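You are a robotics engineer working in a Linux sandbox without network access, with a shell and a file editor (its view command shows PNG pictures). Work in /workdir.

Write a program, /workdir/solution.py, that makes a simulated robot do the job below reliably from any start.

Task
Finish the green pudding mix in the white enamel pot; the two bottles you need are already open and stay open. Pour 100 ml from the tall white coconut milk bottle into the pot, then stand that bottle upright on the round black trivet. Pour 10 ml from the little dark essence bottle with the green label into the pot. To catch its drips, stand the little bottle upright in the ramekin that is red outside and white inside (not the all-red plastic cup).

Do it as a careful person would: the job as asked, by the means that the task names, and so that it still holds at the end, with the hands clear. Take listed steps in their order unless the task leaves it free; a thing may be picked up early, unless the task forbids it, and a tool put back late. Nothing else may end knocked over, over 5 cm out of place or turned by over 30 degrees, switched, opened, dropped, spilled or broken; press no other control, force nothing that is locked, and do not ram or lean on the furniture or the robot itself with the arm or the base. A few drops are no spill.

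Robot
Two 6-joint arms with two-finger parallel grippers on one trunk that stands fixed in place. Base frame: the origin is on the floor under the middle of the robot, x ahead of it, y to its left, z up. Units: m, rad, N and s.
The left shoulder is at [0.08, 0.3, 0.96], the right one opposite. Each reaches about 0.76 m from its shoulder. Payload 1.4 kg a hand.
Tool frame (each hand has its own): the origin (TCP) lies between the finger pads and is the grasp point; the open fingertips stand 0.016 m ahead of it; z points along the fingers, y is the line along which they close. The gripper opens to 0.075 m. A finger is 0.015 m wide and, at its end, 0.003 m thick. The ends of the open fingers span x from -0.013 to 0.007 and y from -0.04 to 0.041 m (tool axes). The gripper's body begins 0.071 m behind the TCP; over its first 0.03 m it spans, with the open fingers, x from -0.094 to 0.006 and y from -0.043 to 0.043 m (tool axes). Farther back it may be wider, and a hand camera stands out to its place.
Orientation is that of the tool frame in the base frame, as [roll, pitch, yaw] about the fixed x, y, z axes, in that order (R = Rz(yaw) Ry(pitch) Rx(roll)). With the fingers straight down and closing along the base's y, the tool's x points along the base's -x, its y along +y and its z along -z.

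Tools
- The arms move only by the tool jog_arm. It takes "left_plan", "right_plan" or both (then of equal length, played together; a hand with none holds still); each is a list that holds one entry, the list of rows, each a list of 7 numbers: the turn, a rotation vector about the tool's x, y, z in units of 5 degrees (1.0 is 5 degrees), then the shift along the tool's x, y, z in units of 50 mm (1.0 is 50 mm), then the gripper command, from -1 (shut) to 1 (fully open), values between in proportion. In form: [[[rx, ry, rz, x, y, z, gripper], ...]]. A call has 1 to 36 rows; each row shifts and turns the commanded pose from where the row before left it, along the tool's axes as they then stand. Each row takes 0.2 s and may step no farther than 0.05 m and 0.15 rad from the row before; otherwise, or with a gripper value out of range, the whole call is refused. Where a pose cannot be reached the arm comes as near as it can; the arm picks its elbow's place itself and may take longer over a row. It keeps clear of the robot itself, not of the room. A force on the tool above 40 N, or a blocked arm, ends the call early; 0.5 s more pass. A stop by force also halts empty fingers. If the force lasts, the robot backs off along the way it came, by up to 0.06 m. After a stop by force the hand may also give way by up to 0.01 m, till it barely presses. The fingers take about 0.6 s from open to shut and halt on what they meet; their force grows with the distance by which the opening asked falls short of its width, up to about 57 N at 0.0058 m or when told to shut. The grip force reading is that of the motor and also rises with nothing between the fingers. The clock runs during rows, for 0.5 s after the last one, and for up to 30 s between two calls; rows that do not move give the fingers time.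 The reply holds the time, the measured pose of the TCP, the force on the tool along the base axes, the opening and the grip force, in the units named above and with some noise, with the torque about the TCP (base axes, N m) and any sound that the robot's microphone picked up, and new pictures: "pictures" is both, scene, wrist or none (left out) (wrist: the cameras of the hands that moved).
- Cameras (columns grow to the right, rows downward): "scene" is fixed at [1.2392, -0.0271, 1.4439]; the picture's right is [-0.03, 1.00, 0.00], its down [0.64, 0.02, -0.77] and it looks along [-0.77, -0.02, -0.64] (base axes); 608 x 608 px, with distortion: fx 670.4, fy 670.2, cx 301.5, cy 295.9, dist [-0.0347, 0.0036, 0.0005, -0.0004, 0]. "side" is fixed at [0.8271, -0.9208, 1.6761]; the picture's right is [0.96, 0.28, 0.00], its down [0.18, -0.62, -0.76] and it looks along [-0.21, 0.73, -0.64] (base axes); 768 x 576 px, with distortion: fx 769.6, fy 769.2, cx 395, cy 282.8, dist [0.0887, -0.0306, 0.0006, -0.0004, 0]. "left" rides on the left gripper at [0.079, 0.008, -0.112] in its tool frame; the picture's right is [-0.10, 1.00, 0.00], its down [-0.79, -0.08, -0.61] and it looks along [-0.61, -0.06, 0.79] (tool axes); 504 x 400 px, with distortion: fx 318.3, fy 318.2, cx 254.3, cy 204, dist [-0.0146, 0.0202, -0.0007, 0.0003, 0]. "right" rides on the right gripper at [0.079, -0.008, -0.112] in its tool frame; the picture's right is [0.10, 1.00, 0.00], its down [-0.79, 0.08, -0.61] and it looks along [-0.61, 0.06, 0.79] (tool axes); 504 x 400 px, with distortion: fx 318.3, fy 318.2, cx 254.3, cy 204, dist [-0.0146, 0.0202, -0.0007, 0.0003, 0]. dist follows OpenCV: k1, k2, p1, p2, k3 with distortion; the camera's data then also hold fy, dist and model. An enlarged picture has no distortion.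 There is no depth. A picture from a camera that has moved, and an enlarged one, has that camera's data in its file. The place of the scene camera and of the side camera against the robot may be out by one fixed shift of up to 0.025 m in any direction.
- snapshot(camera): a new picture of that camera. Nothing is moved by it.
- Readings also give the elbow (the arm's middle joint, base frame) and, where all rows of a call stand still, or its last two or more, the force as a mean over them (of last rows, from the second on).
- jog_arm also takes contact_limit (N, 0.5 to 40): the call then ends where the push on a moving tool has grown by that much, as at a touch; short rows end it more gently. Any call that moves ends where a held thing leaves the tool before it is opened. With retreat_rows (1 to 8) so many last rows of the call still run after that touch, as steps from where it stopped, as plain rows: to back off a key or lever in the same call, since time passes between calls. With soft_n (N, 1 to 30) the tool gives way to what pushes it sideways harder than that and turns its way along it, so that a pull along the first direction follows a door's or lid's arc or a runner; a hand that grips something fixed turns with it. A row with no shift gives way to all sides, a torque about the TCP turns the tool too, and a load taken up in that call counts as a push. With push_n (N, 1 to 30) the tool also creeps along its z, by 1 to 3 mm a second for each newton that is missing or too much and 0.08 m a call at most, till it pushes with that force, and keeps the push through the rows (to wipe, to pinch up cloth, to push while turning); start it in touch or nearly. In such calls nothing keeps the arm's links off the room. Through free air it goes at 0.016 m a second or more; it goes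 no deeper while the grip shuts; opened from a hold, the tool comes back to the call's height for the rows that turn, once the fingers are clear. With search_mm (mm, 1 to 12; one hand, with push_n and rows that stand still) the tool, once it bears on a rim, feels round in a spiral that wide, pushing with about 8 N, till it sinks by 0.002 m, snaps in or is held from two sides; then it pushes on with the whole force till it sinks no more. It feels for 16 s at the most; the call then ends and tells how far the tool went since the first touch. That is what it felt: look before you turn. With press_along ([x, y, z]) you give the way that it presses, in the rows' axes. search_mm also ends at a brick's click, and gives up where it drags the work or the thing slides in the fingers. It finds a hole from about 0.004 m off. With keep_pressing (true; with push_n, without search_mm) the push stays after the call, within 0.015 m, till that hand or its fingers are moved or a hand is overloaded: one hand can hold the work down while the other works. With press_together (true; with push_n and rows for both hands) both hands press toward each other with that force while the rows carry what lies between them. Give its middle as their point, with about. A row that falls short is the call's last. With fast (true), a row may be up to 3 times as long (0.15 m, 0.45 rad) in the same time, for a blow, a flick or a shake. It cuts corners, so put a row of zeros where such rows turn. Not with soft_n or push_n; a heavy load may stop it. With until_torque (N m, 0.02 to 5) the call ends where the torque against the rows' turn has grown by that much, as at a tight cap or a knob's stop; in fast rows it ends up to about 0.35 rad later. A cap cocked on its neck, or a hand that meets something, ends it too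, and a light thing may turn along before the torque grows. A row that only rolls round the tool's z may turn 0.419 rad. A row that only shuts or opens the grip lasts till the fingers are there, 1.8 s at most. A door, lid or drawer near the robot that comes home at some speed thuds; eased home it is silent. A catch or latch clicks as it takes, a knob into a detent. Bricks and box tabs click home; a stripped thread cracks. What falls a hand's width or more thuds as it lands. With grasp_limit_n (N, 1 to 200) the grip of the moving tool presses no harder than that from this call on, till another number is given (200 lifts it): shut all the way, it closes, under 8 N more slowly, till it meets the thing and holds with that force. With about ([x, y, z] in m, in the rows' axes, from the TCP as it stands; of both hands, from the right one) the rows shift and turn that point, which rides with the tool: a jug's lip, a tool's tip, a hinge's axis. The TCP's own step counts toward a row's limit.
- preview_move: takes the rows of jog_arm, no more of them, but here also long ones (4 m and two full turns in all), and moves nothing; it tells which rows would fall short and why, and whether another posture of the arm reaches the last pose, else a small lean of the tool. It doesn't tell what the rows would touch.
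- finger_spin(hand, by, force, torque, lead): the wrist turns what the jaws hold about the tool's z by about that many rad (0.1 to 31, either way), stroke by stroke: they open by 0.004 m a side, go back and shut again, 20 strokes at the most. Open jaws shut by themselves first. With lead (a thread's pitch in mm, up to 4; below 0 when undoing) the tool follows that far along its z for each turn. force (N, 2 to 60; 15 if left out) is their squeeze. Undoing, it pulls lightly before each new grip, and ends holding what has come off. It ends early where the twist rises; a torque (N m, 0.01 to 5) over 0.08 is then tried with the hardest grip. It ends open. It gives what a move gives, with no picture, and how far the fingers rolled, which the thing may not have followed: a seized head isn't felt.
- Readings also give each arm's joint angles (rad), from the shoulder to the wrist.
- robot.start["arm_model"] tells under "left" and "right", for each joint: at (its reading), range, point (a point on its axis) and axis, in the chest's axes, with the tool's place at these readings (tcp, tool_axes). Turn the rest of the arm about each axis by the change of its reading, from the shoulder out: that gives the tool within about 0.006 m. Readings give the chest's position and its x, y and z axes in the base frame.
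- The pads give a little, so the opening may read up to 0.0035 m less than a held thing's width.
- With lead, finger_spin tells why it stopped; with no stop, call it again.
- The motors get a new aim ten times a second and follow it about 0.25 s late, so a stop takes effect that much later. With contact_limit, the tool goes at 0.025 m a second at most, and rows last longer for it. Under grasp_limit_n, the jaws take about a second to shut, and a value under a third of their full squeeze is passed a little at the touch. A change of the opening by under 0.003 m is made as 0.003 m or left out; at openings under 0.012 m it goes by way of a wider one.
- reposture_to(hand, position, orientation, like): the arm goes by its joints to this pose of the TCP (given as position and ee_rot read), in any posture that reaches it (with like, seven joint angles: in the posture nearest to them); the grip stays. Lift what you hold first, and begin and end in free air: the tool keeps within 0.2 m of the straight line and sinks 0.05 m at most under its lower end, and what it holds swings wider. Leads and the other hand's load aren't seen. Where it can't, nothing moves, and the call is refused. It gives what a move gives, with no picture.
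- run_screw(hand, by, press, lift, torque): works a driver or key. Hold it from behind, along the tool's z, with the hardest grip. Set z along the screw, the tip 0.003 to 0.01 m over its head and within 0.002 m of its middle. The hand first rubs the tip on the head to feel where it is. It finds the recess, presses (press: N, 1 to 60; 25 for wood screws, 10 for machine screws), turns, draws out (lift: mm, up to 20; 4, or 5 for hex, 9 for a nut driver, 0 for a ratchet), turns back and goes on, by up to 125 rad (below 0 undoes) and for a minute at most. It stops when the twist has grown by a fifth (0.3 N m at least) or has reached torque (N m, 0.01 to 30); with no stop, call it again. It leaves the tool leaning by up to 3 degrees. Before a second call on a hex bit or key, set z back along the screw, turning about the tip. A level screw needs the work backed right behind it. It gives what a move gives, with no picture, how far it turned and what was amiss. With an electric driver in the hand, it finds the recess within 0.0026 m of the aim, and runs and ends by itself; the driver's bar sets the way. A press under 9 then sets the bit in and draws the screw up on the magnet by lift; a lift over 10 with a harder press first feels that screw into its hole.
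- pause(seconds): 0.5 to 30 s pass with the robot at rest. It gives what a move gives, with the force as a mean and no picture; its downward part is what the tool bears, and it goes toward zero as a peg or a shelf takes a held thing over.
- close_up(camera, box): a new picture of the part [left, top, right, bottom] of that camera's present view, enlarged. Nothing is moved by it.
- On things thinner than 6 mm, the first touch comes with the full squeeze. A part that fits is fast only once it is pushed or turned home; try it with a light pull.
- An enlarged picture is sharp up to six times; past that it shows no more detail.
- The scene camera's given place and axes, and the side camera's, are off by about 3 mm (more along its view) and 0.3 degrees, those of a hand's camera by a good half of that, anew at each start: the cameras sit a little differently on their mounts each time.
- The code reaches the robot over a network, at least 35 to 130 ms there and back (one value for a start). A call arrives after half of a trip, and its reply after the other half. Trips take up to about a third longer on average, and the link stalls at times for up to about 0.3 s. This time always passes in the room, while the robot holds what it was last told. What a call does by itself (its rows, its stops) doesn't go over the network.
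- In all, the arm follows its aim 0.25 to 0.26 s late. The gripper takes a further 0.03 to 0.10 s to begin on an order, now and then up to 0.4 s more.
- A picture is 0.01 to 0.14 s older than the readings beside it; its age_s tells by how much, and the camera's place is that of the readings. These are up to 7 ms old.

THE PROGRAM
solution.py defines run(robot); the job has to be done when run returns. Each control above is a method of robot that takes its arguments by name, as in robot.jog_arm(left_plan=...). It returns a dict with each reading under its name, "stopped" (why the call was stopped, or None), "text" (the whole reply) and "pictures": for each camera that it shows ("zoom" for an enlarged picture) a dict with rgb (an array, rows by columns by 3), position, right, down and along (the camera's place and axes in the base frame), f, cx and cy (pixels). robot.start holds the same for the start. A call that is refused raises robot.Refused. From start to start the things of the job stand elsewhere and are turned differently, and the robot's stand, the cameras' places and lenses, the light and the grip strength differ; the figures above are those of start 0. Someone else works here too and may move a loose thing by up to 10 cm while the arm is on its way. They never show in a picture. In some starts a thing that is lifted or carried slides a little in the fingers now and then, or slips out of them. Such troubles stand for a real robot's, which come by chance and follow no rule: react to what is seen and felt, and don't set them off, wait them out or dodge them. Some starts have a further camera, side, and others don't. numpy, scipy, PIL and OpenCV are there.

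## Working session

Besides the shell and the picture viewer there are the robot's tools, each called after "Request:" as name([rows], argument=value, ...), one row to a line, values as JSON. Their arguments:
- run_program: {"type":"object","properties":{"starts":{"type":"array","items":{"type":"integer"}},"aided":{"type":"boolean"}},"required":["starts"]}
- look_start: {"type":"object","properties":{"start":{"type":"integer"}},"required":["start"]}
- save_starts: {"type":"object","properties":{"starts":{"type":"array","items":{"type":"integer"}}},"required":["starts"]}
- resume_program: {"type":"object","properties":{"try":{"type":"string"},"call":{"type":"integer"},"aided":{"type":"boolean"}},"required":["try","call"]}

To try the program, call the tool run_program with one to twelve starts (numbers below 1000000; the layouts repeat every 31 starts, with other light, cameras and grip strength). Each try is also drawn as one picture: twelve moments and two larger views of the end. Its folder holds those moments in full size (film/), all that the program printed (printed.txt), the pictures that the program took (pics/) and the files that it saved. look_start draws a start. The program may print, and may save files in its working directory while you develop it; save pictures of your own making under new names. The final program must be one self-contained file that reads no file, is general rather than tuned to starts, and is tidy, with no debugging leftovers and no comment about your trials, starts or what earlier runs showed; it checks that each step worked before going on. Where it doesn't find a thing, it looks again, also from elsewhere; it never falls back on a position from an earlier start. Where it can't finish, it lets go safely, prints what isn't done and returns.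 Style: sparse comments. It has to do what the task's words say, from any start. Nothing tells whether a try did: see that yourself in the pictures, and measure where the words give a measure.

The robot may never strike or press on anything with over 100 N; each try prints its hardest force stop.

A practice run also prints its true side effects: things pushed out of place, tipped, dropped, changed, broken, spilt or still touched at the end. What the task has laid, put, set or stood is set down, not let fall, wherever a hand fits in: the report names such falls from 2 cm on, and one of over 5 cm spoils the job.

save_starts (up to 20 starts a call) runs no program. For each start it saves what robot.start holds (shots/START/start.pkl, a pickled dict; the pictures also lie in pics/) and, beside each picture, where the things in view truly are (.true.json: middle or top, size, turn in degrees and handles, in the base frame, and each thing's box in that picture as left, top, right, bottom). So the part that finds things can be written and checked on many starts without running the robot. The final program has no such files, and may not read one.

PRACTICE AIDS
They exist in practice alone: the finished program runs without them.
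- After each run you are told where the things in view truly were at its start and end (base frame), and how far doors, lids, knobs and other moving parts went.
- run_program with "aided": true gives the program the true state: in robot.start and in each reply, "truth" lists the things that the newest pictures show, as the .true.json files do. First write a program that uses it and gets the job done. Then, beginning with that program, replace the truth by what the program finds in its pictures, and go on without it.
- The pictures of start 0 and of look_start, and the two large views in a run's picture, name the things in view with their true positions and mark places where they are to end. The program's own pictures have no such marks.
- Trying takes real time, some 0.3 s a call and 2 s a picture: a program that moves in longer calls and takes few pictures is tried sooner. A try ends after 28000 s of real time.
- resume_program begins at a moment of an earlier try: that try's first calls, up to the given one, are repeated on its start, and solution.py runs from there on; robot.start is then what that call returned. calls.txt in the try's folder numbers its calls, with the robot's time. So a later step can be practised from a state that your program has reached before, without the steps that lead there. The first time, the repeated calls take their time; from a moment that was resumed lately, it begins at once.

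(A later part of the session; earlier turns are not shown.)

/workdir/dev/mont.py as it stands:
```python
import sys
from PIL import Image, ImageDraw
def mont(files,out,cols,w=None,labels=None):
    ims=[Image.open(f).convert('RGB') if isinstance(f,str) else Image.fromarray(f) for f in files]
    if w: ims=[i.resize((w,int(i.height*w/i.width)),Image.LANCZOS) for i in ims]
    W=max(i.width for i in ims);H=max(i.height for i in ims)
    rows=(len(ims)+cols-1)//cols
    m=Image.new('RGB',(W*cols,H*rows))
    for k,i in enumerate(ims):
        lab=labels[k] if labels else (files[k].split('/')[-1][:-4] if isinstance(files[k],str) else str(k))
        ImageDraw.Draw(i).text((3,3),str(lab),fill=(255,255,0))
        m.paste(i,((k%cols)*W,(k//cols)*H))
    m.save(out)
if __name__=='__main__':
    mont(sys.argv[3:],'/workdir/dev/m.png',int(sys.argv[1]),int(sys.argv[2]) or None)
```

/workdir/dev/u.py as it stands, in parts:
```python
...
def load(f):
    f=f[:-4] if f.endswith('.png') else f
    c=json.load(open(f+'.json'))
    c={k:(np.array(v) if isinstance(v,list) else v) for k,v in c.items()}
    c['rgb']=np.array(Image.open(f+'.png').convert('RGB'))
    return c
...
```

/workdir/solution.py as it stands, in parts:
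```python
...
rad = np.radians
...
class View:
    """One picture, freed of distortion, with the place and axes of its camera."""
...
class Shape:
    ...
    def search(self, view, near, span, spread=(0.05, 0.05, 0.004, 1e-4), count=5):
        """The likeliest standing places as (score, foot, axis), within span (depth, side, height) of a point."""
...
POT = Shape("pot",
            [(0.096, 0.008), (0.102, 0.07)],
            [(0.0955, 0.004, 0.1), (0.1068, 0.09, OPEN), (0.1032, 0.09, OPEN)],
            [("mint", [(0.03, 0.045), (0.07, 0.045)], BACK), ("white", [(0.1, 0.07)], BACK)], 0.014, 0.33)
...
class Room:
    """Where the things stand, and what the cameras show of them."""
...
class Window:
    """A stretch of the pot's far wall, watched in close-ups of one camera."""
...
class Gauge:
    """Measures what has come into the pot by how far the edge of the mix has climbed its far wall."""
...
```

```bash
cd /workdir && wc -l solution.py && grep -n "^def \|^class \|^    def " solution.py
```

```text
1373 solution.py
14:class Trouble(Exception):
18:class Upset(Trouble):
21:    def __init__(self, arm, reason):
26:def unit(v):
31:def ramp(value, low, high):
35:def bearing(v):
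39:def level(heading):
43:def turn(vector):
47:def turn_of(matrix):
51:def tool_axes(heading, dip, roll=0.0):
57:class Kinematics:
62:    def __init__(self, model, chest):
86:    def chain(self, q):
100:    def pose(self, q):
104:    def slack(self, q):
108:    def span(self, elbow):
111:    def solve(self, p, R):
132:def blur(image, sigma):
136:class View:
139:    def __init__(self, picture, shift=0.0, shrink=1.0):
157:    def project(self, points):
161:    def scale(self, point):
165:    def hide_balls(self, middles, radii):
170:    def hide_hull(self, points):
173:    def pick(self, image, uv):
177:    def shows(self, uv, unhidden=True):
181:    def sample(image, uv):
185:    def edges(self, sigma):
193:    def colours(self):
214:class Shape:
220:    def __init__(self, name, outline, rings, paint, pitch, sure, mouth=None):
237:    def frame(view, foot, axis):
243:    def contour(self, view, foot, axis=UP):
257:    def edge_score(self, view, foot, axis, sigma):
263:    def paint_score(self, view, foot, axis):
272:    def score(self, view, foot, axis=UP, sigma=0.8):
275:    def search(self, view, near, span, spread=(0.05, 0.05, 0.004, 1e-4), count=5):
291:    def fit(self, view, foot, spread, reach):
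361:class Grip(namedtuple("Grip", "shape dip height ahead")):
365:    def axis(self):
368:    def point(self, height):
372:    def overhang(self):
377:    def margin(self):
381:    def pose(self, foot, heading, back=0.0, up=0.0, dip=0.0):
387:class Label:
390:    def __init__(self, view, grip):
402:    def contrast(self, view):
405:    def sample(self, view, image, x, every=1):
414:    def track(self, view):
438:class Arm:
450:    def __init__(self, robot, side):
460:    def read(self, reply):
465:    def pose(self, q=None):
469:    def solve(self, p, R):
472:    def held(self, q=None):
477:    def grip_on(self, bottle, foot):
484:    def tilt(self, q=None):
487:    def balls(self, q, grip=None):
500:    def sag(self, q, grip):
506:    def lag(self, q, grip, mass):
510:    def rows_to(self, q):
518:    def send(self, rows, **options):
537:    def look(self, in_tool_frame=False):
553:    def check_grip(self):
556:    def loose(self):
561:    def wait(self, seconds):
564:    def set_opening(self, opening):
568:    def command(self, goal):
574:    def follow(self, path, pace=1.0, mass=None, wait=0.2, free=True):
599:    def settle(self, q, tolerance):
606:    def line(self, p, R=None, tolerance=1.0, **how):
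613:    def weigh(self):
620:class Room:
626:    def __init__(self, robot, arms):
631:    def view(self, camera, middle=None, size=None, detail=np.inf):
647:    def align(self, shape, foot):
654:    def inspect(self, shape, foot, doubt=0.004):
665:    def refine(self, shape):
672:    def candidates(self, shape, views):
684:    def vacant(self, shape, foot):
688:    def find(self, shape, views):
706:    def find_handle(self, views):
716:    def update(self, shapes=None):
722:    def level_cameras(self):
731:    def clearance(self, arm, q, grip=None, skip=()):
748:    def hidden_level(self, arm, q, grip):
762:def agree(hits, foot):
769:def wall(pot, view, angles, heights):
775:class Step(namedtuple("Step", "bottle top millilitres margin holder floor leeway mass grips looks fullest capacity flow "
802:def shortfall(value, wanted):
807:def minimise(cost, low, high, count=300):
819:def strain(room, arm, q, margin, grip=None, skip=(), gap=0.006):
824:def plan_heading(room, arm, grip, foot, offsets, skip):
833:def plan_pick(room, arm, grip, step):
838:def plan_place(room, arm, grip, foot, holder=None):
843:def plan_pour(room, arm, grip, mass, heed=0.6):
847:    def postures(x):
858:    def cost(x):
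869:def plan_travel(room, arm, goal, skip=()):
878:    def paths(x):
883:    def cost(x):
894:class Window:
902:    def __init__(self, room, camera, angle):
908:    def edge(self):
926:class Gauge:
931:    def __init__(self, room):
936:    def read(self):
954:def weighted_median(values, weights):
959:class Dose:
964:    def __init__(self, step):
969:    def begin(self, gauge):
974:    def holds(self, tilt):
977:    def gives(self, tilt):
982:    def excess(self, wanted):
986:    def done(self):
989:    def started(self):
992:    def wanted(self):
998:    def tilt(self):
1001:    def book(self, *tilts):
1013:    def count(self, shown, doubt, tilt, steady):
1028:class Sightings:
1031:    def __init__(self, arm, shape, foot):
1036:    def look(self, span, rise):
1059:    def misfit(self, x):
1067:class Cook:
1068:    def __init__(self, robot):
1074:    def travel(self, arm, q, tolerance=1.0):
1079:    def park(self, arm):
1085:    def survey(self):
1092:    def locate(self, shape):
1104:    def scan(self, arm, shape):
1120:    def choose(self, step, arms):
1131:    def pick(self, step):
1156:    def grasp(self, arm, grip, step):
1199:    def lift(self, arm, **how):
1204:    def back_off(self, arm):
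1209:    def pour(self, arm, dose, heed):
1231:    def end_go(self, arm, dose):
1238:    def roll_to(self, arm, tilt, **how):
1245:    def place(self, arm, step):
1256:    def put_back(self, arm):
1262:    def hover(self, arm, foot, holder=None):
1270:    def set_down(self, arm, foot, heading, leeway):
1295:    def stands(self, step):
1305:    def recover(self, arm, dose):
1314:    def do(self, step):
1342:    def let_go(self):
1349:    def report(self):
1361:def run(robot):
```

```bash
cd /workdir && ls runs/040_start307/pics | grep png | tr '\n' ' ' | cut -c1-6000; ls dev
```

```text
000_left.png 000_right.png 000_scene.png 000_side.png 004_scene.png 005_side.png 006_zoom.png 007_zoom.png 008_scene.png 009_side.png 010_scene.png 011_side.png 012_scene.png 013_side.png 014_zoom.png 015_zoom.png 018_scene.png 019_side.png 020_right.png 023_right.png 025_right.png 030_right.png 032_right.png 037_right.png 040_right.png 041_scene.png 042_side.png 047_right.png 048_scene.png 049_side.png 050_zoom.png 051_zoom.png 052_zoom.png 053_zoom.png 054_zoom.png 055_zoom.png 059_right.png 061_zoom.png 062_zoom.png 063_zoom.png 064_zoom.png 065_zoom.png 066_zoom.png 070_right.png 072_zoom.png 073_zoom.png 074_zoom.png 075_zoom.png 076_zoom.png 077_zoom.png 081_right.png 083_zoom.png 084_zoom.png 085_zoom.png 086_zoom.png 087_zoom.png 088_zoom.png 092_right.png 094_zoom.png 095_zoom.png 096_zoom.png 097_zoom.png 098_zoom.png 099_zoom.png 103_right.png 104_zoom.png 105_zoom.png 106_zoom.png 107_zoom.png 108_zoom.png 109_zoom.png 113_right.png 114_zoom.png 115_zoom.png 116_zoom.png 117_zoom.png 118_zoom.png 119_zoom.png 123_right.png 124_zoom.png 125_zoom.png 126_zoom.png 127_zoom.png 128_zoom.png 129_zoom.png 133_right.png 134_zoom.png 135_zoom.png 136_zoom.png 137_zoom.png 138_zoom.png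 139_zoom.png 142_right.png 144_right.png 152_scene.png 153_side.png 154_scene.png 155_side.png 156_zoom.png 157_zoom.png 161_scene.png 162_side.png 163_left.png 166_left.png 169_left.png 172_left.png 174_left.png 176_scene.png 177_side.png 181_left.png 182_scene.png 183_side.png 184_zoom.png 185_zoom.png 186_zoom.png 187_zoom.png 188_zoom.png 189_zoom.png 192_left.png 193_zoom.png 194_zoom.png 196_zoom.png 197_zoom.png 198_zoom.png 201_left.png 202_zoom.png 203_zoom.png 204_zoom.png 205_zoom.png 206_zoom.png 210_left.png 211_zoom.png 212_zoom.png 213_zoom.png 214_zoom.png 215_zoom.png 219_left.png 220_zoom.png 221_zoom.png 222_zoom.png 223_zoom.png 224_zoom.png 227_left.png 228_zoom.png 229_zoom.png 230_zoom.png 231_zoom.png 232_zoom.png 236_left.png 237_zoom.png 238_zoom.png 239_zoom.png 240_zoom.png 241_zoom.png 245_left.png 246_zoom.png 247_zoom.png 248_zoom.png 249_zoom.png 250_zoom.png 253_left.png 254_zoom.png 255_zoom.png 256_zoom.png 257_zoom.png 258_zoom.png 262_left.png 263_zoom.png 264_zoom.png 265_zoom.png 266_zoom.png 267_zoom.png 271_left.png 272_zoom.png 273_zoom.png 274_zoom.png 275_zoom.png 276_zoom.png 277_scene.png 278_side.png 279_zoom.png 280_zoom.png 282_left.png 283_scene.png 284_side.png 286_left.png 293_left.png 296_scene.png 297_side.png 298_scene.png 299_side.png 300_scene.png 301_side.png 302_zoom.png 303_zoom.png 305_scene.png 306_side.png 307_left.png 310_left.png 312_left.png 315_left.png 317_left.png 319_scene.png 320_side.png 324_left.png 325_scene.png 326_side.png 327_zoom.png 328_zoom.png 329_zoom.png 330_zoom.png 331_zoom.png 332_zoom.png 335_left.png 336_zoom.png 337_zoom.png 338_zoom.png 339_zoom.png 342_left.png 343_zoom.png 344_zoom.png 345_zoom.png 346_zoom.png 350_left.png 351_zoom.png 352_zoom.png 353_zoom.png 354_zoom.png 357_left.png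 358_zoom.png 359_zoom.png 360_zoom.png 361_zoom.png 365_left.png 366_zoom.png 367_zoom.png 368_zoom.png 369_zoom.png 372_left.png 373_zoom.png 374_zoom.png 375_zoom.png 376_zoom.png 379_left.png 380_zoom.png 382_zoom.png 383_zoom.png 384_zoom.png 387_left.png 388_zoom.png 389_zoom.png 390_zoom.png 391_zoom.png 392_scene.png 393_side.png 394_zoom.png 395_zoom.png 398_left.png 399_scene.png 400_side.png 402_left.png 409_left.png 411_scene.png 412_side.png 413_scene.png 414_side.png 415_scene.png 416_side.png 
build.sh
cal.py
cal2.py
cams.pkl
cams.py
clr.py
e1.py
e2.py
e3.py
e4.py
e5.py
e6.py
e7.py
e8.py
ess.pkl
exp_base.py
fake.py
final_032.py
final_040.py
fits.pkl
g1.py
g2.py
g3.py
g4.py
g5.py
g6.py
g7.py
g8.py
h.py
kin.py
m.png
model.py
mont.py
o1.out
o1.py
p1.out
p1.py
p2.py
p2a.out
p2b.out
plot.py
pulses.pkl
r1.py
r2.py
r3.py
r4.py
r5.py
r6.py
r7.py
r8.py
s1.py
scene_m0.png
scene_m1.png
scene_m2.png
scene_m3.png
seqs.pkl
src_028
src_029
src_031
src_036
strips.pkl
sum.py
t.py
t1.py
t2.py
t3.py
t4.py
t5.py
u.py
v.py
w.py
wrap.py
x_all.py
x_block.py
x_cal.py
x_calA.py
x_calB.py
x_calC.py
x_drop.py
x_ess.py
x_half.py
x_hand.py
x_noside.py
x_refuse.py
x_roll.py
x_settle.py
```

```bash
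cd /workdir && sed -n 775,801p solution.py; sed -n 890,1027p solution.py; sed -n 1205,1373p solution.py
```

```text
class Step(namedtuple("Step", "bottle top millilitres margin holder floor leeway mass grips looks fullest capacity flow "
                              "shows trickle")):
    """One bottle's part of the job.

    Top is what shows of the bottle at its holder, and leeway how far above the holder's floor it may seem to land.
    The first of the grips is the best. Looks are offsets (back, up, dip) from the grasp. Capacity gives the
    millilitres that stay in the bottle at each of the tilts, running on below zero as the tilt is read some
    degrees out; what is over that runs out at flow times its square a second. Shows is how much the gauge
    reads for a millilitre of this liquid, which tints the mix as well as raising it, and trickle how much
    of it may count as poured before the gauge shows it.
    """


TILTS = rad([60, 70, 75, 80, 85, 110])
STEPS = [
    Step(MILK, MILK, 100, 2.5, TRIVET, floor=0.018, leeway=0.04, mass=0.3,
         grips=[*(Grip(MILK, dip, 0.095, 0.0) for dip in rad([15, 10, 20, 5, 25])),
                *(Grip(MILK, dip, 0.108, 0.004) for dip in rad([15, 10, 5])), Grip(MILK, rad(5), 0.11, 0.009)],
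         looks=[(0.16, 0.03, rad(27)), (0.085, 0, 0), (0.052, 0, 0)],
         fullest=350, capacity=[502, 454, 403, 313, 208, -300], flow=0.006, shows=1.0, trickle=0.0),
    Step(ESSENCE, ESSENCE_TOP, 10, 0.5, RAMEKIN, floor=0.011, leeway=0.022, mass=0.08,
         grips=[Grip(ESSENCE, dip, 0.04, 0.007) for dip in rad([30, 33, 36, 39])],
         looks=[(0.1, 0.03, rad(15)), (0.045, 0, 0), (0, 0, 0)],
         fullest=34, capacity=[52, 44, 37, 28, 18, -22], flow=0.37, shows=0.96, trickle=3.2)]
REST_TILT, USUAL_TILT, FULL_TILT = rad([62, 87, 101])


        raise Trouble("there is no clear way for the %s arm" % arm.side)
    return paths(x[None])[0][0]


class Window:
    """A stretch of the pot's far wall, watched in close-ups of one camera."""

    PITCH = 0.0001
    HEIGHTS = np.arange(0.03, 0.066, PITCH)
    SECTOR = 16
    GLARE = 0.00035  # how far the bright wall seems to reach into the mix, for each unit of log contrast

    def __init__(self, room, camera, angle):
        self.room, self.camera = room, camera
        angles = angle + rad(np.arange(-24, 24, 0.25))
        self.points = wall(room.places[POT], room.cameras[camera], angles, self.HEIGHTS).swapaxes(0, 1)
        self.heights, self.doubts = self.edge()

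    def edge(self):
        """For each sector the height at which the green of the mix gives way to the enamel, and its doubt."""
        view = self.room.view(self.camera, self.points.mean((0, 1)), 0.085)
        uv = view.project(self.points)
        sectors = (-1, self.SECTOR, len(self.HEIGHTS))
        colours = view.sample(view.log, uv).reshape(*sectors, 3)
        usable = (view.shows(uv).reshape(sectors) & (colours.max(-1) < np.log(265))).all(1)
        _, green, blue = np.moveaxis(colours.mean(1), -1, 0)
        slopes = ndimage.gaussian_filter1d(blue - green, 5, 1, order=1)
        slopes = slopes * ndimage.minimum_filter1d(usable, 45, 1, mode="constant")
        each, rows = np.arange(len(slopes)), 22 + slopes[:, 22:-22].argmax(1)
        a, b, c = (slopes[each, rows + i] for i in (-1, 0, 1))
        mix, enamel = (ndimage.uniform_filter1d(green, 13, 1)[each, rows + i] for i in (-21, 21))
        noise = np.median(np.abs(slopes[slopes != 0])) + 1e-4 if slopes.any() else np.inf
        heights = self.HEIGHTS[rows] + self.PITCH * (c - a) / (2 * (2 * b - a - c) + 1e-12) + self.GLARE * (enamel - mix)
        return heights, np.where(np.minimum(a, c) > 4 * noise, 0.0005 * noise / np.maximum(b, 1e-9), np.inf)


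class Gauge:
    """Measures what has come into the pot by how far the edge of the mix has climbed its far wall."""

    ML_PER_METRE = 1e6 * np.pi * 0.0947 ** 2

    def __init__(self, room):
        windows = [Window(room, camera, angle) for camera in room.cameras for angle in rad([-46, 0, 46])]
        self.windows = [window for window in windows if np.isfinite(window.doubts).sum() > 2]
        self.sectors = sum(np.isfinite(window.doubts).sum() for window in self.windows)

    def read(self):
        """Millilitres added since the gauge was set, and their doubt."""
        amounts, weights = [], []
        for window in self.windows:
            heights, doubts = window.edge()
            amounts += list((heights - window.heights) * self.ML_PER_METRE)
            weights += list(1 / (0.25 + (doubts ** 2 + window.doubts ** 2) * self.ML_PER_METRE ** 2))
        amounts, weights = np.array(amounts), np.array(weights)
        if (weights > 0).sum() < 4:
            return 0.0, np.inf
        amount = weighted_median(amounts, weights)
        scatter = 0.3 + 1.5 * weighted_median(np.abs(amounts - amount), weights)
        for _ in range(4):
            trust = weights / (1 + ((amounts - amount) / (2 * scatter)) ** 2) ** 2
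            amount = np.average(amounts, weights=trust)
        return amount, scatter * norm(trust) / trust.sum()


def weighted_median(values, weights):
    order = np.argsort(values)
    return values[order[np.searchsorted(np.cumsum(weights[order]), weights.sum() / 2)]]


class Dose:
    """Keeps count of what a bottle has given, and works out the tilt for its next go."""

    HOLD = 2.0

    def __init__(self, step):
        self.step, self.poured, self.content = step, 0.0, step.fullest
        self.gauge, self.before, self.shown = None, 0.0, 0.0
        self.running = self.flowing = self.guessed = False

    def begin(self, gauge):
        """Counts on with a new gauge. The tilt reads differently in each posture, so what it told of the content is void."""
        self.gauge, self.flowing = gauge if gauge.sectors > 5 else None, False
        self.before, self.shown, self.content = self.poured, self.poured, self.step.fullest - self.poured

    def holds(self, tilt):
        return np.interp(tilt, TILTS, self.step.capacity)

    def gives(self, tilt):
        """A low estimate of what runs out in one go at this tilt."""
        excess = max(self.content - self.holds(tilt), 0)
        return 0.7 * (excess - excess / (1 + excess * self.step.flow * (self.HOLD + 1)))

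    def excess(self, wanted):
        """How much has to stand above the lip for the wanted amount to run out in one go."""
        return (wanted + np.sqrt(wanted ** 2 + 4 * wanted / (self.step.flow * (self.HOLD + 1)))) / 2

    def done(self):
        return self.poured > self.step.millilitres - self.step.margin

    def started(self):
        return self.poured > self.before + 0.5 * self.step.margin

    def wanted(self):
        """What the next go may give: a share of what is missing, larger while the onset is sought, and no mere trickle."""
        step, share = self.step, 0.55 if self.started() else 0.9
        missing = step.millilitres - self.poured
        return np.clip(share * missing + 0.3 * step.margin, min(missing, step.trickle), 0.4 * step.millilitres)

    def tilt(self):
        return np.interp(self.content - self.excess(self.wanted()), self.step.capacity[::-1], TILTS[::-1])

    def book(self, *tilts):
        """Reads the gauge after a go between these tilts. If it can't be read, a go that follows a flow counts as planned."""
        self.running = False
        for _ in range(3):
            amount, doubt = np.divide(self.gauge.read(), self.step.shows)
            if doubt < 0.1 * self.step.millilitres and self.before + amount > self.shown - 3:
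                self.count(self.before + amount, doubt, min(tilts), np.ptp(tilts) < rad(0.6))
                return
        self.gauge, self.guessed = None, True
        if self.poured > self.step.margin:
            self.poured += self.wanted()

    def count(self, shown, doubt, tilt, steady):
        """Takes in what the gauge shows. A trickle may not show at once; in a steady flow it counts as reckoned."""
        risen, self.shown = shown > self.shown + 3 * doubt, shown
        content, gain = self.content, self.gives(tilt)
        if risen or not (self.flowing and steady and 0 < self.poured + gain - shown < self.step.trickle):
            gain, self.flowing = shown - self.poured, risen and steady
            content = self.holds(tilt) + self.excess(max(gain, 0) + doubt)
            if not risen:
                gain, content = max(gain, 0), min(content, self.content)
            if self.started():
                # A meagre go counts only in part, lest the next overshoot.
                content = max(content, 0.6 * content + 0.4 * self.content)
        self.content, self.poured = content - max(gain, 0), self.poured + gain


        p, R = arm.pose()
        arm.line(p - 0.045 * R[:, 2], pace=0.4)
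        arm.line(p - 0.08 * R[:, 2] + 0.025 * UP)

    def pour(self, arm, dose, heed):
        """Brings the bottle over the pot and pours for as long as all is in order."""
        room, pot = self.room, self.locate(POT)
        rest, cost = plan_pour(room, arm, arm.grip, arm.mass, heed)
        if cost > 2.4 + heed:
            raise Trouble("the pot is out of reach")
        self.travel(arm, rest, 0.012)
        self.roll_to(arm, REST_TILT + rad(6))
        self.roll_to(arm, REST_TILT, free=False)
        arm.check_grip()
        if not room.update([POT]) or norm(room.places[POT] - pot) > 0.01:
            return
        dose.begin(Gauge(room))
        mass = arm.mass
        for _ in range(60):
            if dose.done() or not dose.gauge or arm.loose():
                return
            dose.running = True
            self.roll_to(arm, dose.tilt(), pace=0.7, wait=dose.HOLD, mass=max(0, mass - (dose.poured - dose.before) / 1000))
            self.end_go(arm, dose)
        raise Trouble("no more runs out of the %s" % dose.step.bottle.name)

    def end_go(self, arm, dose):
        """Rolls the bottle back, lets the mix settle and books what has run out."""
        tipped, tilt = arm.q, arm.tilt()
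        self.roll_to(arm, REST_TILT, wait=2.4, free=False)
        arm.check_grip()
        dose.book(tilt, arm.tilt(tipped))

    def roll_to(self, arm, tilt, **how):
        """Rolls the wrist alone until the bottle has this tilt."""
        path = arm.q + np.outer(np.sign(arm.q[5]) * np.linspace(0.3, 2.05, 50) - arm.q[5], np.eye(6)[5])
        q = arm.goal.copy()
        q[5] = np.interp(tilt, np.maximum.accumulate(arm.tilt(path)), path[:, 5])
        arm.follow(q, **how)

    def place(self, arm, step):
        """Stands the bottle at its holder, unless that has moved by the time the hand is over it."""
        room = self.room
        self.locate(step.holder)
        foot = room.refine(step.holder) + UP * step.floor
        heading = self.hover(arm, foot, step.holder)
        room.update([step.holder])
        if norm((room.places[step.holder] - foot)[:2]) < 0.008 and self.set_down(arm, foot, heading, step.leeway):
            self.standing[step.bottle] = Sightings(arm, step.top, room.places[step.bottle] + UP * arm.droop).look(0.02, 0.015)
            self.park(arm)

    def put_back(self, arm):
        """Stands the bottle where it came from, straight away if it still hangs over that place."""
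        foot = self.room.places[arm.grip.shape]
        over = arm.tilt() < rad(30) and norm((arm.held()[0] - foot)[:2]) < 0.04
        self.set_down(arm, foot, bearing(arm.pose()[1][:, 2]) if over else self.hover(arm, foot), 0.04)

    def hover(self, arm, foot, holder=None):
        heading, cost = plan_place(self.room, arm, arm.grip, foot, holder)
        if cost > 3:
            raise Trouble("the place for the %s is out of reach" % arm.grip.shape.name)
        self.travel(arm, arm.solve(*arm.grip.pose(foot, heading, up=0.06 + max(arm.droop, 0)))[0], 0.004)
        arm.check_grip()
        return heading

    def set_down(self, arm, foot, heading, leeway):
        """Lowers the bottle till it stands and lets go; comes up again if it meets something too soon, or nothing."""
        bottle, mass, floor = arm.grip.shape, arm.mass, foot + UP * arm.droop

        def lower(up, **how):
            arm.line(*arm.grip.pose(floor, heading, up=up), free=False, **how)
            return arm.held()[0][2] - floor[2]

        lower(0.015, pace=0.5)
        arm.check_grip()
        for up in np.arange(-0.002, -0.04, -0.007):
            high = lower(up, pace=0.12, mass=0.0)
            if high > up + 0.006:
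                break
        if not up + 0.006 < high < leeway:
            lower(0.07, pace=0.5, mass=mass)
            return False
        lower(high - 0.002, pace=0.5)
        self.room.places[bottle] = np.r_[arm.held()[0][:2], foot[2]]
        arm.grip = None
        arm.set_opening(min(arm.OPEN, 1.3 * 2 * bottle.radius))
        self.back_off(arm)
        arm.opening = arm.OPEN
        return True

    def stands(self, step):
        """Whether the bottle stands at its holder; where the fixed cameras don't make it out, the hand's last look counts."""
        room = self.room
        seen = step.bottle in room.update([step.holder, step.bottle])
        if seen or not self.standing[step.bottle]:
            foot = room.places[step.bottle] if seen else self.locate(step.bottle)
            off = norm((foot - room.places[step.holder])[:2])
            self.standing[step.bottle] = off < step.holder.radius - 0.8 * step.bottle.radius
        return self.standing[step.bottle]

    def recover(self, arm, dose):
        if not arm.grip:
            arm.set_opening(arm.OPEN)
            self.back_off(arm)
            return
        if dose.running:
            self.end_go(arm, dose)
        self.lift(arm, pace=0.5)

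    def do(self, step):
        """Takes whichever move is due, by what is in the hands and what has been poured, till the step is done."""
        dose, upset, heed, regrips = self.doses[step.bottle], None, 0.6, 0
        for _ in range(20):
            arm = next((arm for arm in self.arms if arm.grip), None)
            try:
                if upset:
                    self.recover(upset.arm, dose)
                elif not self.room.places:
                    self.survey()
                elif not arm:
                    if step.bottle in self.standing and self.stands(step):
                        return
                    self.pick(step)
                elif dose.done():
                    self.place(arm, step)
                elif arm.loose():
                    arm.label.first, regrips = arm.grip, regrips + 1
                    if regrips < 3 and plan_place(self.room, arm, arm.grip, self.room.places[step.bottle])[1] < 2:
                        self.put_back(arm)
                else:
                    self.pour(arm, dose, heed)
                    heed = 2.0
                upset = None
            except Upset as error:
                upset = error
        raise Trouble(upset or "the step with the %s does not come to an end" % step.bottle.name)

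    def let_go(self):
        """Stands a bottle that is still in a hand back where it came from, and clears the hands away."""
        for arm in self.arms:
            if arm.grip:
                self.put_back(arm)
            self.park(arm)

    def report(self):
        for step in STEPS:
            dose, name = self.doses[step.bottle], step.bottle.name
            amount = "%.1f of %d ml poured from the %s" % (dose.poured, step.millilitres, name)
            if abs(dose.poured - step.millilitres) > 0.1 * step.millilitres:
                print("Not done: about", amount)
            else:
                print("Not sure: about" if dose.guessed or dose.running else "Measured:", amount)
            if not self.standing.get(step.bottle):
                print("Not done: the %s is not seen standing at the %s" % (name, step.holder.name))


def run(robot):
    cook = Cook(robot)
    try:
        # The second round checks that all still holds, and mends what doesn't.
        for step in STEPS + STEPS:
            cook.do(step)
    except (Trouble, robot.Refused) as trouble:
        print("Stopped:", trouble)
        try:
            cook.let_go()
        except (Trouble, robot.Refused) as trouble:
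            print("Could not clear the hands:", trouble)
    cook.report()
```

```bash
cd /workdir && P=runs/040_start307/pics; python dev/mont.py 4 330 $P/040_right.png $P/047_right.png $P/070_right.png $P/092_right.png $P/103_right.png $P/113_right.png $P/123_right.png $P/133_right.png $P/181_left.png $P/210_left.png $P/253_left.png $P/271_left.png
```

```text
(no output)
```

View /workdir/dev/m.png

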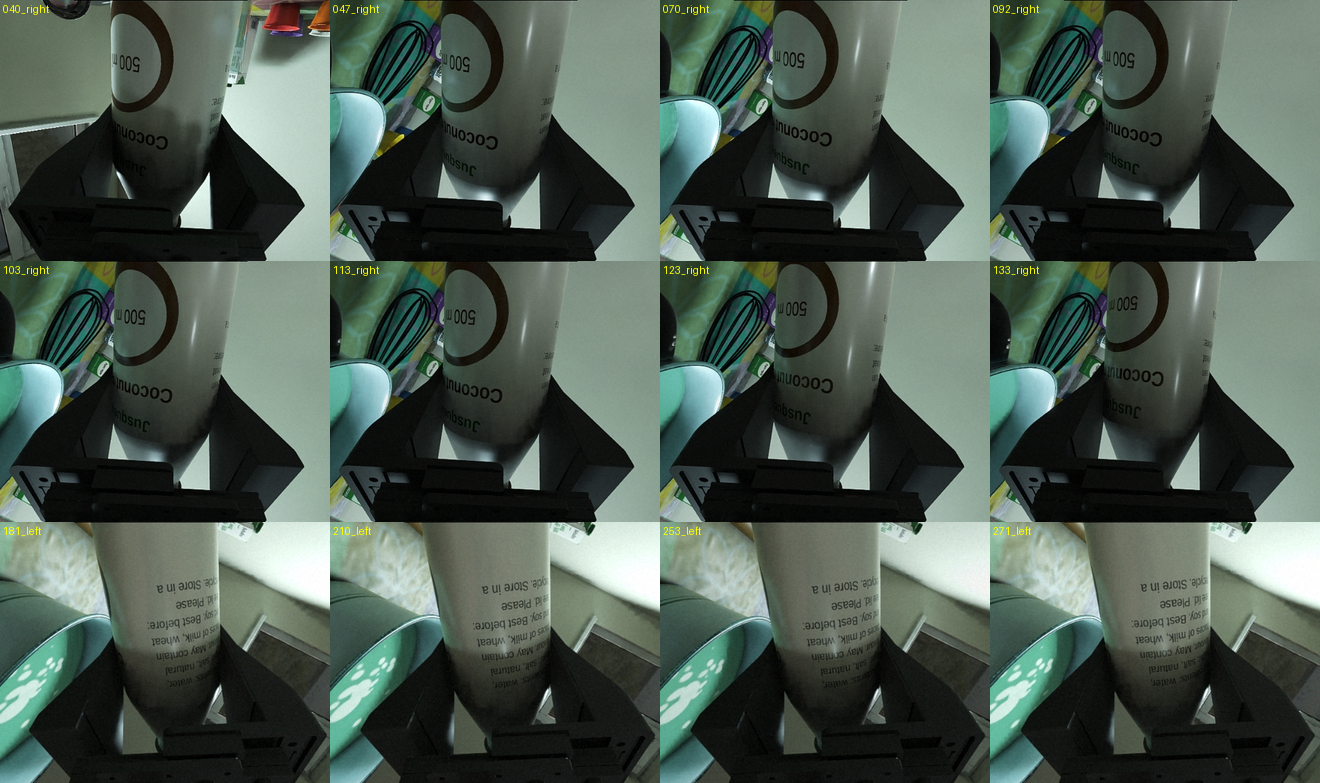

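```bash
cd /workdir && sed -n 136,192p solution.py; sed -n 620,647p solution.py; sed -n 769,774p solution.py; cat runs/040_start307/pics/050_zoom.json; echo; cat runs/040_start307/pics/327_zoom.json; echo; cat runs/040_start307/pics/000_scene.json; ls runs/040_start307/pics | grep -i true | head -3
```

```text
class View:
    """One picture, freed of distortion, with the place and axes of its camera."""

    def __init__(self, picture, shift=0.0, shrink=1.0):
        rgb = np.asarray(picture["rgb"], np.float32)
        self.focal = np.array([picture["f"], picture.get("fy", picture["f"])], float)
        self.middle = np.array([picture["cx"], picture["cy"]], float)
        if "dist" in picture:
            K = np.array([[self.focal[0], 0, self.middle[0]], [0, self.focal[1], self.middle[1]], [0, 0, 1]])
            maps = cv2.initUndistortRectifyMap(K, np.array(picture["dist"], float), None, K, rgb.shape[1::-1], cv2.CV_32FC1)
            rgb = cv2.remap(rgb, *maps, cv2.INTER_CUBIC, borderMode=cv2.BORDER_REPLICATE).clip(0, 255)
        if shrink < 1:
            rgb = cv2.resize(rgb, None, fx=shrink, fy=shrink, interpolation=cv2.INTER_AREA)
            self.focal, self.middle = self.focal * shrink, (self.middle + 0.5) * shrink - 0.5
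        self.rgb, self.size = rgb, np.array(rgb.shape[1::-1])
        self.log = blur(np.log(rgb + 15), 0.7)
        self.eye = np.array(picture["position"], float) + shift
        self.axes = np.array([picture["right"], picture["down"], picture["along"]], float)
        self.free = np.ones(rgb.shape[:2], np.uint8)
        self.cache = {}

    def project(self, points):
        d = (points - self.eye) @ self.axes.T
        return self.middle + self.focal * d[..., :2] / np.maximum(d[..., 2:], 1e-3)

    def scale(self, point):
        """Pixels to the metre at a point."""
        return self.focal[0] / max((point - self.eye) @ self.axes[2], 0.02)

    def hide_balls(self, middles, radii):
        for middle, radius in zip(middles, radii):
            if (middle - self.eye) @ self.axes[2] > 2 * radius:
                cv2.circle(self.free, self.project(middle).astype(int).tolist(), int(radius * self.scale(middle)), 0, -1)

    def hide_hull(self, points):
        cv2.fillConvexPoly(self.free, cv2.convexHull(self.project(points).astype(np.int32)), 0)

    def pick(self, image, uv):
        u, v = np.moveaxis(np.clip(uv + 0.5, 0, self.size - 1).astype(int), -1, 0)
        return image[v, u]

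    def shows(self, uv, unhidden=True):
        return ((uv > 1) & (uv < self.size - 2)).all(-1) & (self.pick(self.free, uv) >= unhidden)

    @staticmethod
    def sample(image, uv):
        at = [uv[..., 1], uv[..., 0]]
        return np.stack([ndimage.map_coordinates(image[..., i], at, order=1, mode="nearest") for i in range(3)], -1)

    def edges(self, sigma):
        """Cosine and sine of twice the edge direction, fading out on faint edges."""
        if sigma not in self.cache:
            gx, gy = (cv2.Sobel(self.log, cv2.CV_32F, *order, scale=1 / 8) for order in ((1, 0), (0, 1)))
            xx, yy, xy = (gx * gx).mean(2), (gy * gy).mean(2), (gx * gy).mean(2)
            self.cache[sigma] = blur(np.dstack([xx - yy, 2 * xy]) / (xx + yy + 0.04 ** 2)[..., None], sigma)
        return self.cache[sigma]

class Room:
    """Where the things stand, and what the cameras show of them."""

    BEAM = np.array([0.17, 0.42, 0.86])  # front, end and top of the beam that bears the arms
    MIDDLE = np.array([0.55, 0.05, TABLE])

    def __init__(self, robot, arms):
        self.robot, self.arms = robot, arms
        self.cameras = {name: View(picture) for name, picture in robot.start["pictures"].items() if name in ("scene", "side")}
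        self.places, self.mistakes, self.handle = {}, {}, None

    def view(self, camera, middle=None, size=None, detail=np.inf):
        """A new picture from a fixed camera, or a close-up of so wide a field, with the arms blanked out."""
        whole = self.cameras[camera]
        if middle is None:
            picture, shrink = self.robot.snapshot(camera=camera)["pictures"][camera], 1.0
        else:
            width = int(np.clip(size * whole.scale(middle), 60, whole.size.min()))
            corner = np.clip(whole.project(middle) - width / 2, 0, whole.size - width).astype(int).tolist()
            picture = self.robot.close_up(camera=camera, box=corner + [at + width for at in corner])["pictures"]["zoom"]
            shrink = detail * whole.focal[0] / (picture["f"] * whole.scale(middle))
        view = View(picture, whole.eye - picture["position"], shrink)
        for arm in self.arms:
            middles, radii = arm.balls(arm.q, arm.grip)
            view.hide_balls(middles, radii + 0.008)
        return view

    def align(self, shape, foot):
def wall(pot, view, angles, heights):
    """Points [height, angle] of the pot's inner wall, on the side that faces away from the camera."""
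    around = level(bearing(pot - view.eye) + angles)
    return pot + (0.0928 + 0.085 * heights)[:, None, None] * around + heights[:, None, None] * UP


{"position": [0.9115, 0.2876, 1.6889], "right": [-0.5478, 0.8366, 0.0], "down": [0.7146, 0.4679, -0.5201], "along": [-0.4351, -0.2849, -0.8541], "f": 6343.4, "cx": -428.5, "cy": -727.9, "age_s": 0.034}
{"position": [0.9115, 0.2876, 1.6889], "right": [-0.5478, 0.8366, 0.0], "down": [0.7146, 0.4679, -0.5201], "along": [-0.4351, -0.2849, -0.8541], "f": 6343.4, "cx": -428.5, "cy": -727.9, "age_s": 0.033}
{"position": [0.9115, 0.2876, 1.6889], "right": [-0.5478, 0.8366, 0.0], "down": [0.7146, 0.4679, -0.5201], "along": [-0.4351, -0.2849, -0.8541], "f": 629.0, "cx": 301.5, "cy": 295.9, "fy": 628.8, "dist": [-0.0347, 0.0036, 0.0005, -0.0004, 0], "model": "radial", "age_s": 0.032}
```

```bash
cd /workdir && sed -n 647,731p solution.py; sed -n 1085,1104p solution.py
```

```text
    def align(self, shape, foot):
        """Shifts the fixed cameras, and so all that they have shown, till a thing stands where a hand has seen it."""
        by = (foot - self.places[shape]) * [1, 1, 0]
        for view in self.cameras.values():
            view.eye = view.eye + by
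        self.places = {thing: at + by for thing, at in self.places.items()}

    def inspect(self, shape, foot, doubt=0.004):
        """Score and foot of a thing in the close-up of each fixed camera that has it in its field."""
        seen, middle = {}, foot + UP * shape.height / 2
        for camera, whole in self.cameras.items():
            if whole.shows(whole.project(middle)):
                view = self.view(camera, middle, 2.6 * max(shape.radius, shape.height / 2) + 0.06, 1000 + 4 / shape.pitch)
                hits = shape.search(view, foot, (0.01 + doubt, 0.01 + doubt, 0), (0.03, 0.03, doubt, 1e-4), 3)
                if hits and hits[0][0] > 0.5 * shape.sure:
                    seen[camera] = hits[0][:2]
        return seen

    def refine(self, shape):
        """The place of a thing, made more exact by close-ups."""
        foot = self.places[shape]
        hits = [[hit] for hit in self.inspect(shape, foot).values() if hit[0] > shape.sure]
        self.places[shape] = np.r_[agree(hits, foot)[1][:2], foot[2]]
        return self.places[shape]

    def candidates(self, shape, views):
        """Places where the thing may stand, best first; one that two views agree on counts for both."""
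        known = shape in self.places
        near, span = (self.places[shape], 0.15) if known else (self.MIDDLE, 0.48)
        hits = [[hit for hit in shape.search(view, near, (span, span, 0), (0.05, 0.05, 0.004 if known else 0.012, 1e-4))
                 if self.vacant(shape, hit[1])] for view in views]
        places = []
        for _, foot, _ in sorted(sum(hits, []), key=lambda hit: -hit[0]):
            if all(norm(foot - other) > 0.02 for _, other in places):
                places.append(agree(hits, foot))
        return sorted(places, key=lambda place: -place[0])

    def vacant(self, shape, foot):
        taken = [(at, other.radius) for other, at in self.places.items() if other is not shape and {shape, other} not in PAIRS]
        return all(norm((foot - at)[:2]) > 0.8 * radius for at, radius in taken + self.mistakes.get(shape, []))

    def find(self, shape, views):
        """Confirms or corrects the place of a thing, and tells whether it was seen."""
        best = shape.sure, None
        for score, foot in self.candidates(shape, views)[:3]:
            if score < 0.55 * shape.sure or best[0] > 1.6 * shape.sure:
                break
            if best[1] is None and shape in self.places and norm((foot - self.places[shape])[:2]) < 0.008:
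                return True
            if score < 2.2 * shape.sure:
                score, foot = agree([[hit] for hit in self.inspect(shape, foot).values()], foot)
            if score > best[0]:
                best = score, foot
        if best[1] is not None:
            self.places[shape] = np.r_[best[1][:2], self.places[shape][2] if shape in self.places else TABLE]
            if shape is POT:
                self.find_handle(views)
        return best[1] is not None

    def find_handle(self, views):
        angles = rad(np.arange(0, 360, 5))
        outline = [(0.146, 0), (0.142, 9), (0.142, -9), (0.13, 17), (0.13, -17), (0.115, 20), (0.115, -20)]
        points = self.places[POT] + 0.082 * UP + np.array([r * level(angles + rad(a)) for r, a in outline])
        dark = 0.0
        for view in views:
            uv = view.project(points)
            dark = dark + np.where(view.shows(uv), view.pick(view.colours()["dark"], uv), 0.4).sum(0)
        self.handle = angles[dark.argmax()]

    def update(self, shapes=None):
        """Looks for things with the fixed cameras, by default for all that stand, and returns those seen."""
        held = [arm.grip.shape for arm in self.arms if arm.grip]
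        views = [self.view(camera) for camera in self.cameras]
        return [shape for shape in shapes or THINGS if shape not in held and self.find(shape, views)]

    def level_cameras(self):
        """Takes out the cameras' offsets in height and from each other, by the pot's known size."""
        feet = {camera: foot for camera, (score, foot) in self.inspect(POT, self.places[POT], 0.025).items() if score > POT.sure}
        if feet:
            mean = np.mean(list(feet.values()), 0)
            self.places[POT] = np.r_[mean[:2], TABLE]
            for camera, view in self.cameras.items():
                view.eye = view.eye + self.places[POT] - feet.get(camera, mean)

    def clearance(self, arm, q, grip=None, skip=()):
    def survey(self):
        for arm in self.arms:
            self.park(arm)
        self.locate(POT)
        self.room.level_cameras()
        self.room.update()

    def locate(self, shape):
        """Where a thing stands now. If it doesn't show, the arms get out of the way, and then look themselves."""
        room = self.room
        if not room.update([shape]):
            for arm in self.arms:
                self.park(arm)
            if not room.update([shape]):
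                room.places.pop(shape, None)
                if not room.update([shape]) and not any(self.scan(arm, shape) for arm in self.arms if not arm.grip):
                    raise Trouble("the %s is nowhere to be seen" % shape.name)
        return room.places[shape]

    def scan(self, arm, shape):
```

```bash
cd /workdir && cat > dev/endcheck.py <<'EOF'
import sys, json, glob, os, re, numpy as np
from PIL import Image
sys.path.insert(0, '/workdir'); sys.dont_write_bytecode = True
import solution as S
def pic(f):
    d = json.load(open(f[:-4] + '.json')); d['rgb'] = np.array(Image.open(f).convert('RGB')); return d
for run in sorted(glob.glob('runs/040_start3*')):
    files = sorted(glob.glob(run + '/pics/*.png')); kinds = [os.path.basename(f)[4:-4] for f in files]
    cams = {k: S.View(pic(f'{run}/pics/000_{k}.png')) for k in ('scene', 'side') if os.path.exists(f'{run}/pics/000_{k}.png')}
    n = 3 * len(cams)
    bases = [i for i in range(1, len(files) - n) if kinds[i - 1] in cams and all(k == 'zoom' for k in kinds[i:i + n]) and
             any(k in ('left', 'right') for k in kinds[i - 3:i]) and i > 25]
    zooms = [f for f, k in zip(files, kinds) if k == 'zoom']
    amounts = []
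    for c, (name, whole) in enumerate(cams.items()):
        rough = S.POT.search(S.View(pic(f'{run}/pics/{[os.path.basename(f) for f,k in zip(files,kinds) if k==name][1]}')), S.Room.MIDDLE, (0.48, 0.48, 0), (0.05, 0.05, 0.012, 1e-4))[0][1]
        z = next(f for f in zooms if np.allclose(pic(f)['position'], whole.eye, atol=1e-3))
        v = S.View(pic(z)); hit = S.POT.search(v, rough, (0.035, 0.035, 0), (0.03, 0.03, 0.025, 1e-4), 3)[0]
        foot = hit[1]
        for w, angle in enumerate(S.rad([-46, 0, 46])):
            hs = []
            for b in (bases[0], bases[-1]):
                class R: places = {S.POT: foot}; cameras = cams; view = staticmethod(lambda *a, f=files[b + 3 * c + w]: S.View(pic(f)))
                win = S.Window(R, name, angle); hs.append((win.heights, win.doubts))
            ok = np.isfinite(hs[0][1]) & np.isfinite(hs[1][1])
            amounts += list(((hs[1][0] - hs[0][0]) * S.Gauge.ML_PER_METRE)[ok])
    a = np.array(amounts)
    print(run, [os.path.basename(files[b])[:3] for b in bases], 'sectors', len(a), 'median %.1f' % np.median(a), 'quartiles', np.round(np.percentile(a, [25, 75]), 1), '|', open(run + '/printed.txt').readline().strip()[:26], flush=True)
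EOF
python dev/endcheck.py 2>&1 | tail -20; cmp solution.py dev/final_040.py && echo unchanged
```

```text
runs/040_start300 ['042', '163'] sectors 48 median 98.2 quartiles [97.3 99.8] | Measured: 98.3 of 100 ml p
runs/040_start301 ['049', '158'] sectors 60 median 100.7 quartiles [ 99.8 101.5] | Measured: 100.4 of 100 ml 
runs/040_start302 ['048', '173'] sectors 70 median 98.9 quartiles [98.4 99.4] | Measured: 98.7 of 100 ml p
runs/040_start303 ['043', '179'] sectors 52 median 100.4 quartiles [ 99.7 101.2] | Measured: 100.1 of 100 ml 
runs/040_start304 ['042', '187'] sectors 65 median 99.0 quartiles [98.1 99.8] | Measured: 98.9 of 100 ml p
runs/040_start305 ['047', '162'] sectors 49 median 98.3 quartiles [97.9 99.2] | Measured: 98.0 of 100 ml p
runs/040_start306 ['042', '175'] sectors 72 median 99.3 quartiles [98.9 99.9] | Measured: 99.5 of 100 ml p
runs/040_start307 ['050', '184', '327'] sectors 52 median 99.9 quartiles [ 98.7 100.9] | Measured: 99.4 of 100 ml p
runs/040_start308 ['045', '167'] sectors 56 median 97.6 quartiles [96.  98.3] | Measured: 97.5 of 100 ml p
runs/040_start309 ['042', '162'] sectors 72 median 99.0 quartiles [98.3 99.6] | Measured: 99.0 of 100 ml p
runs/040_start310 ['042', '167'] sectors 56 median 99.1 quartiles [ 98.  100.2] | Measured: 98.6 of 100 ml p
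runs/040_start311 ['044', '149'] sectors 71 median 97.7 quartiles [96.6 98.4] | Measured: 97.7 of 100 ml p
unchanged
```

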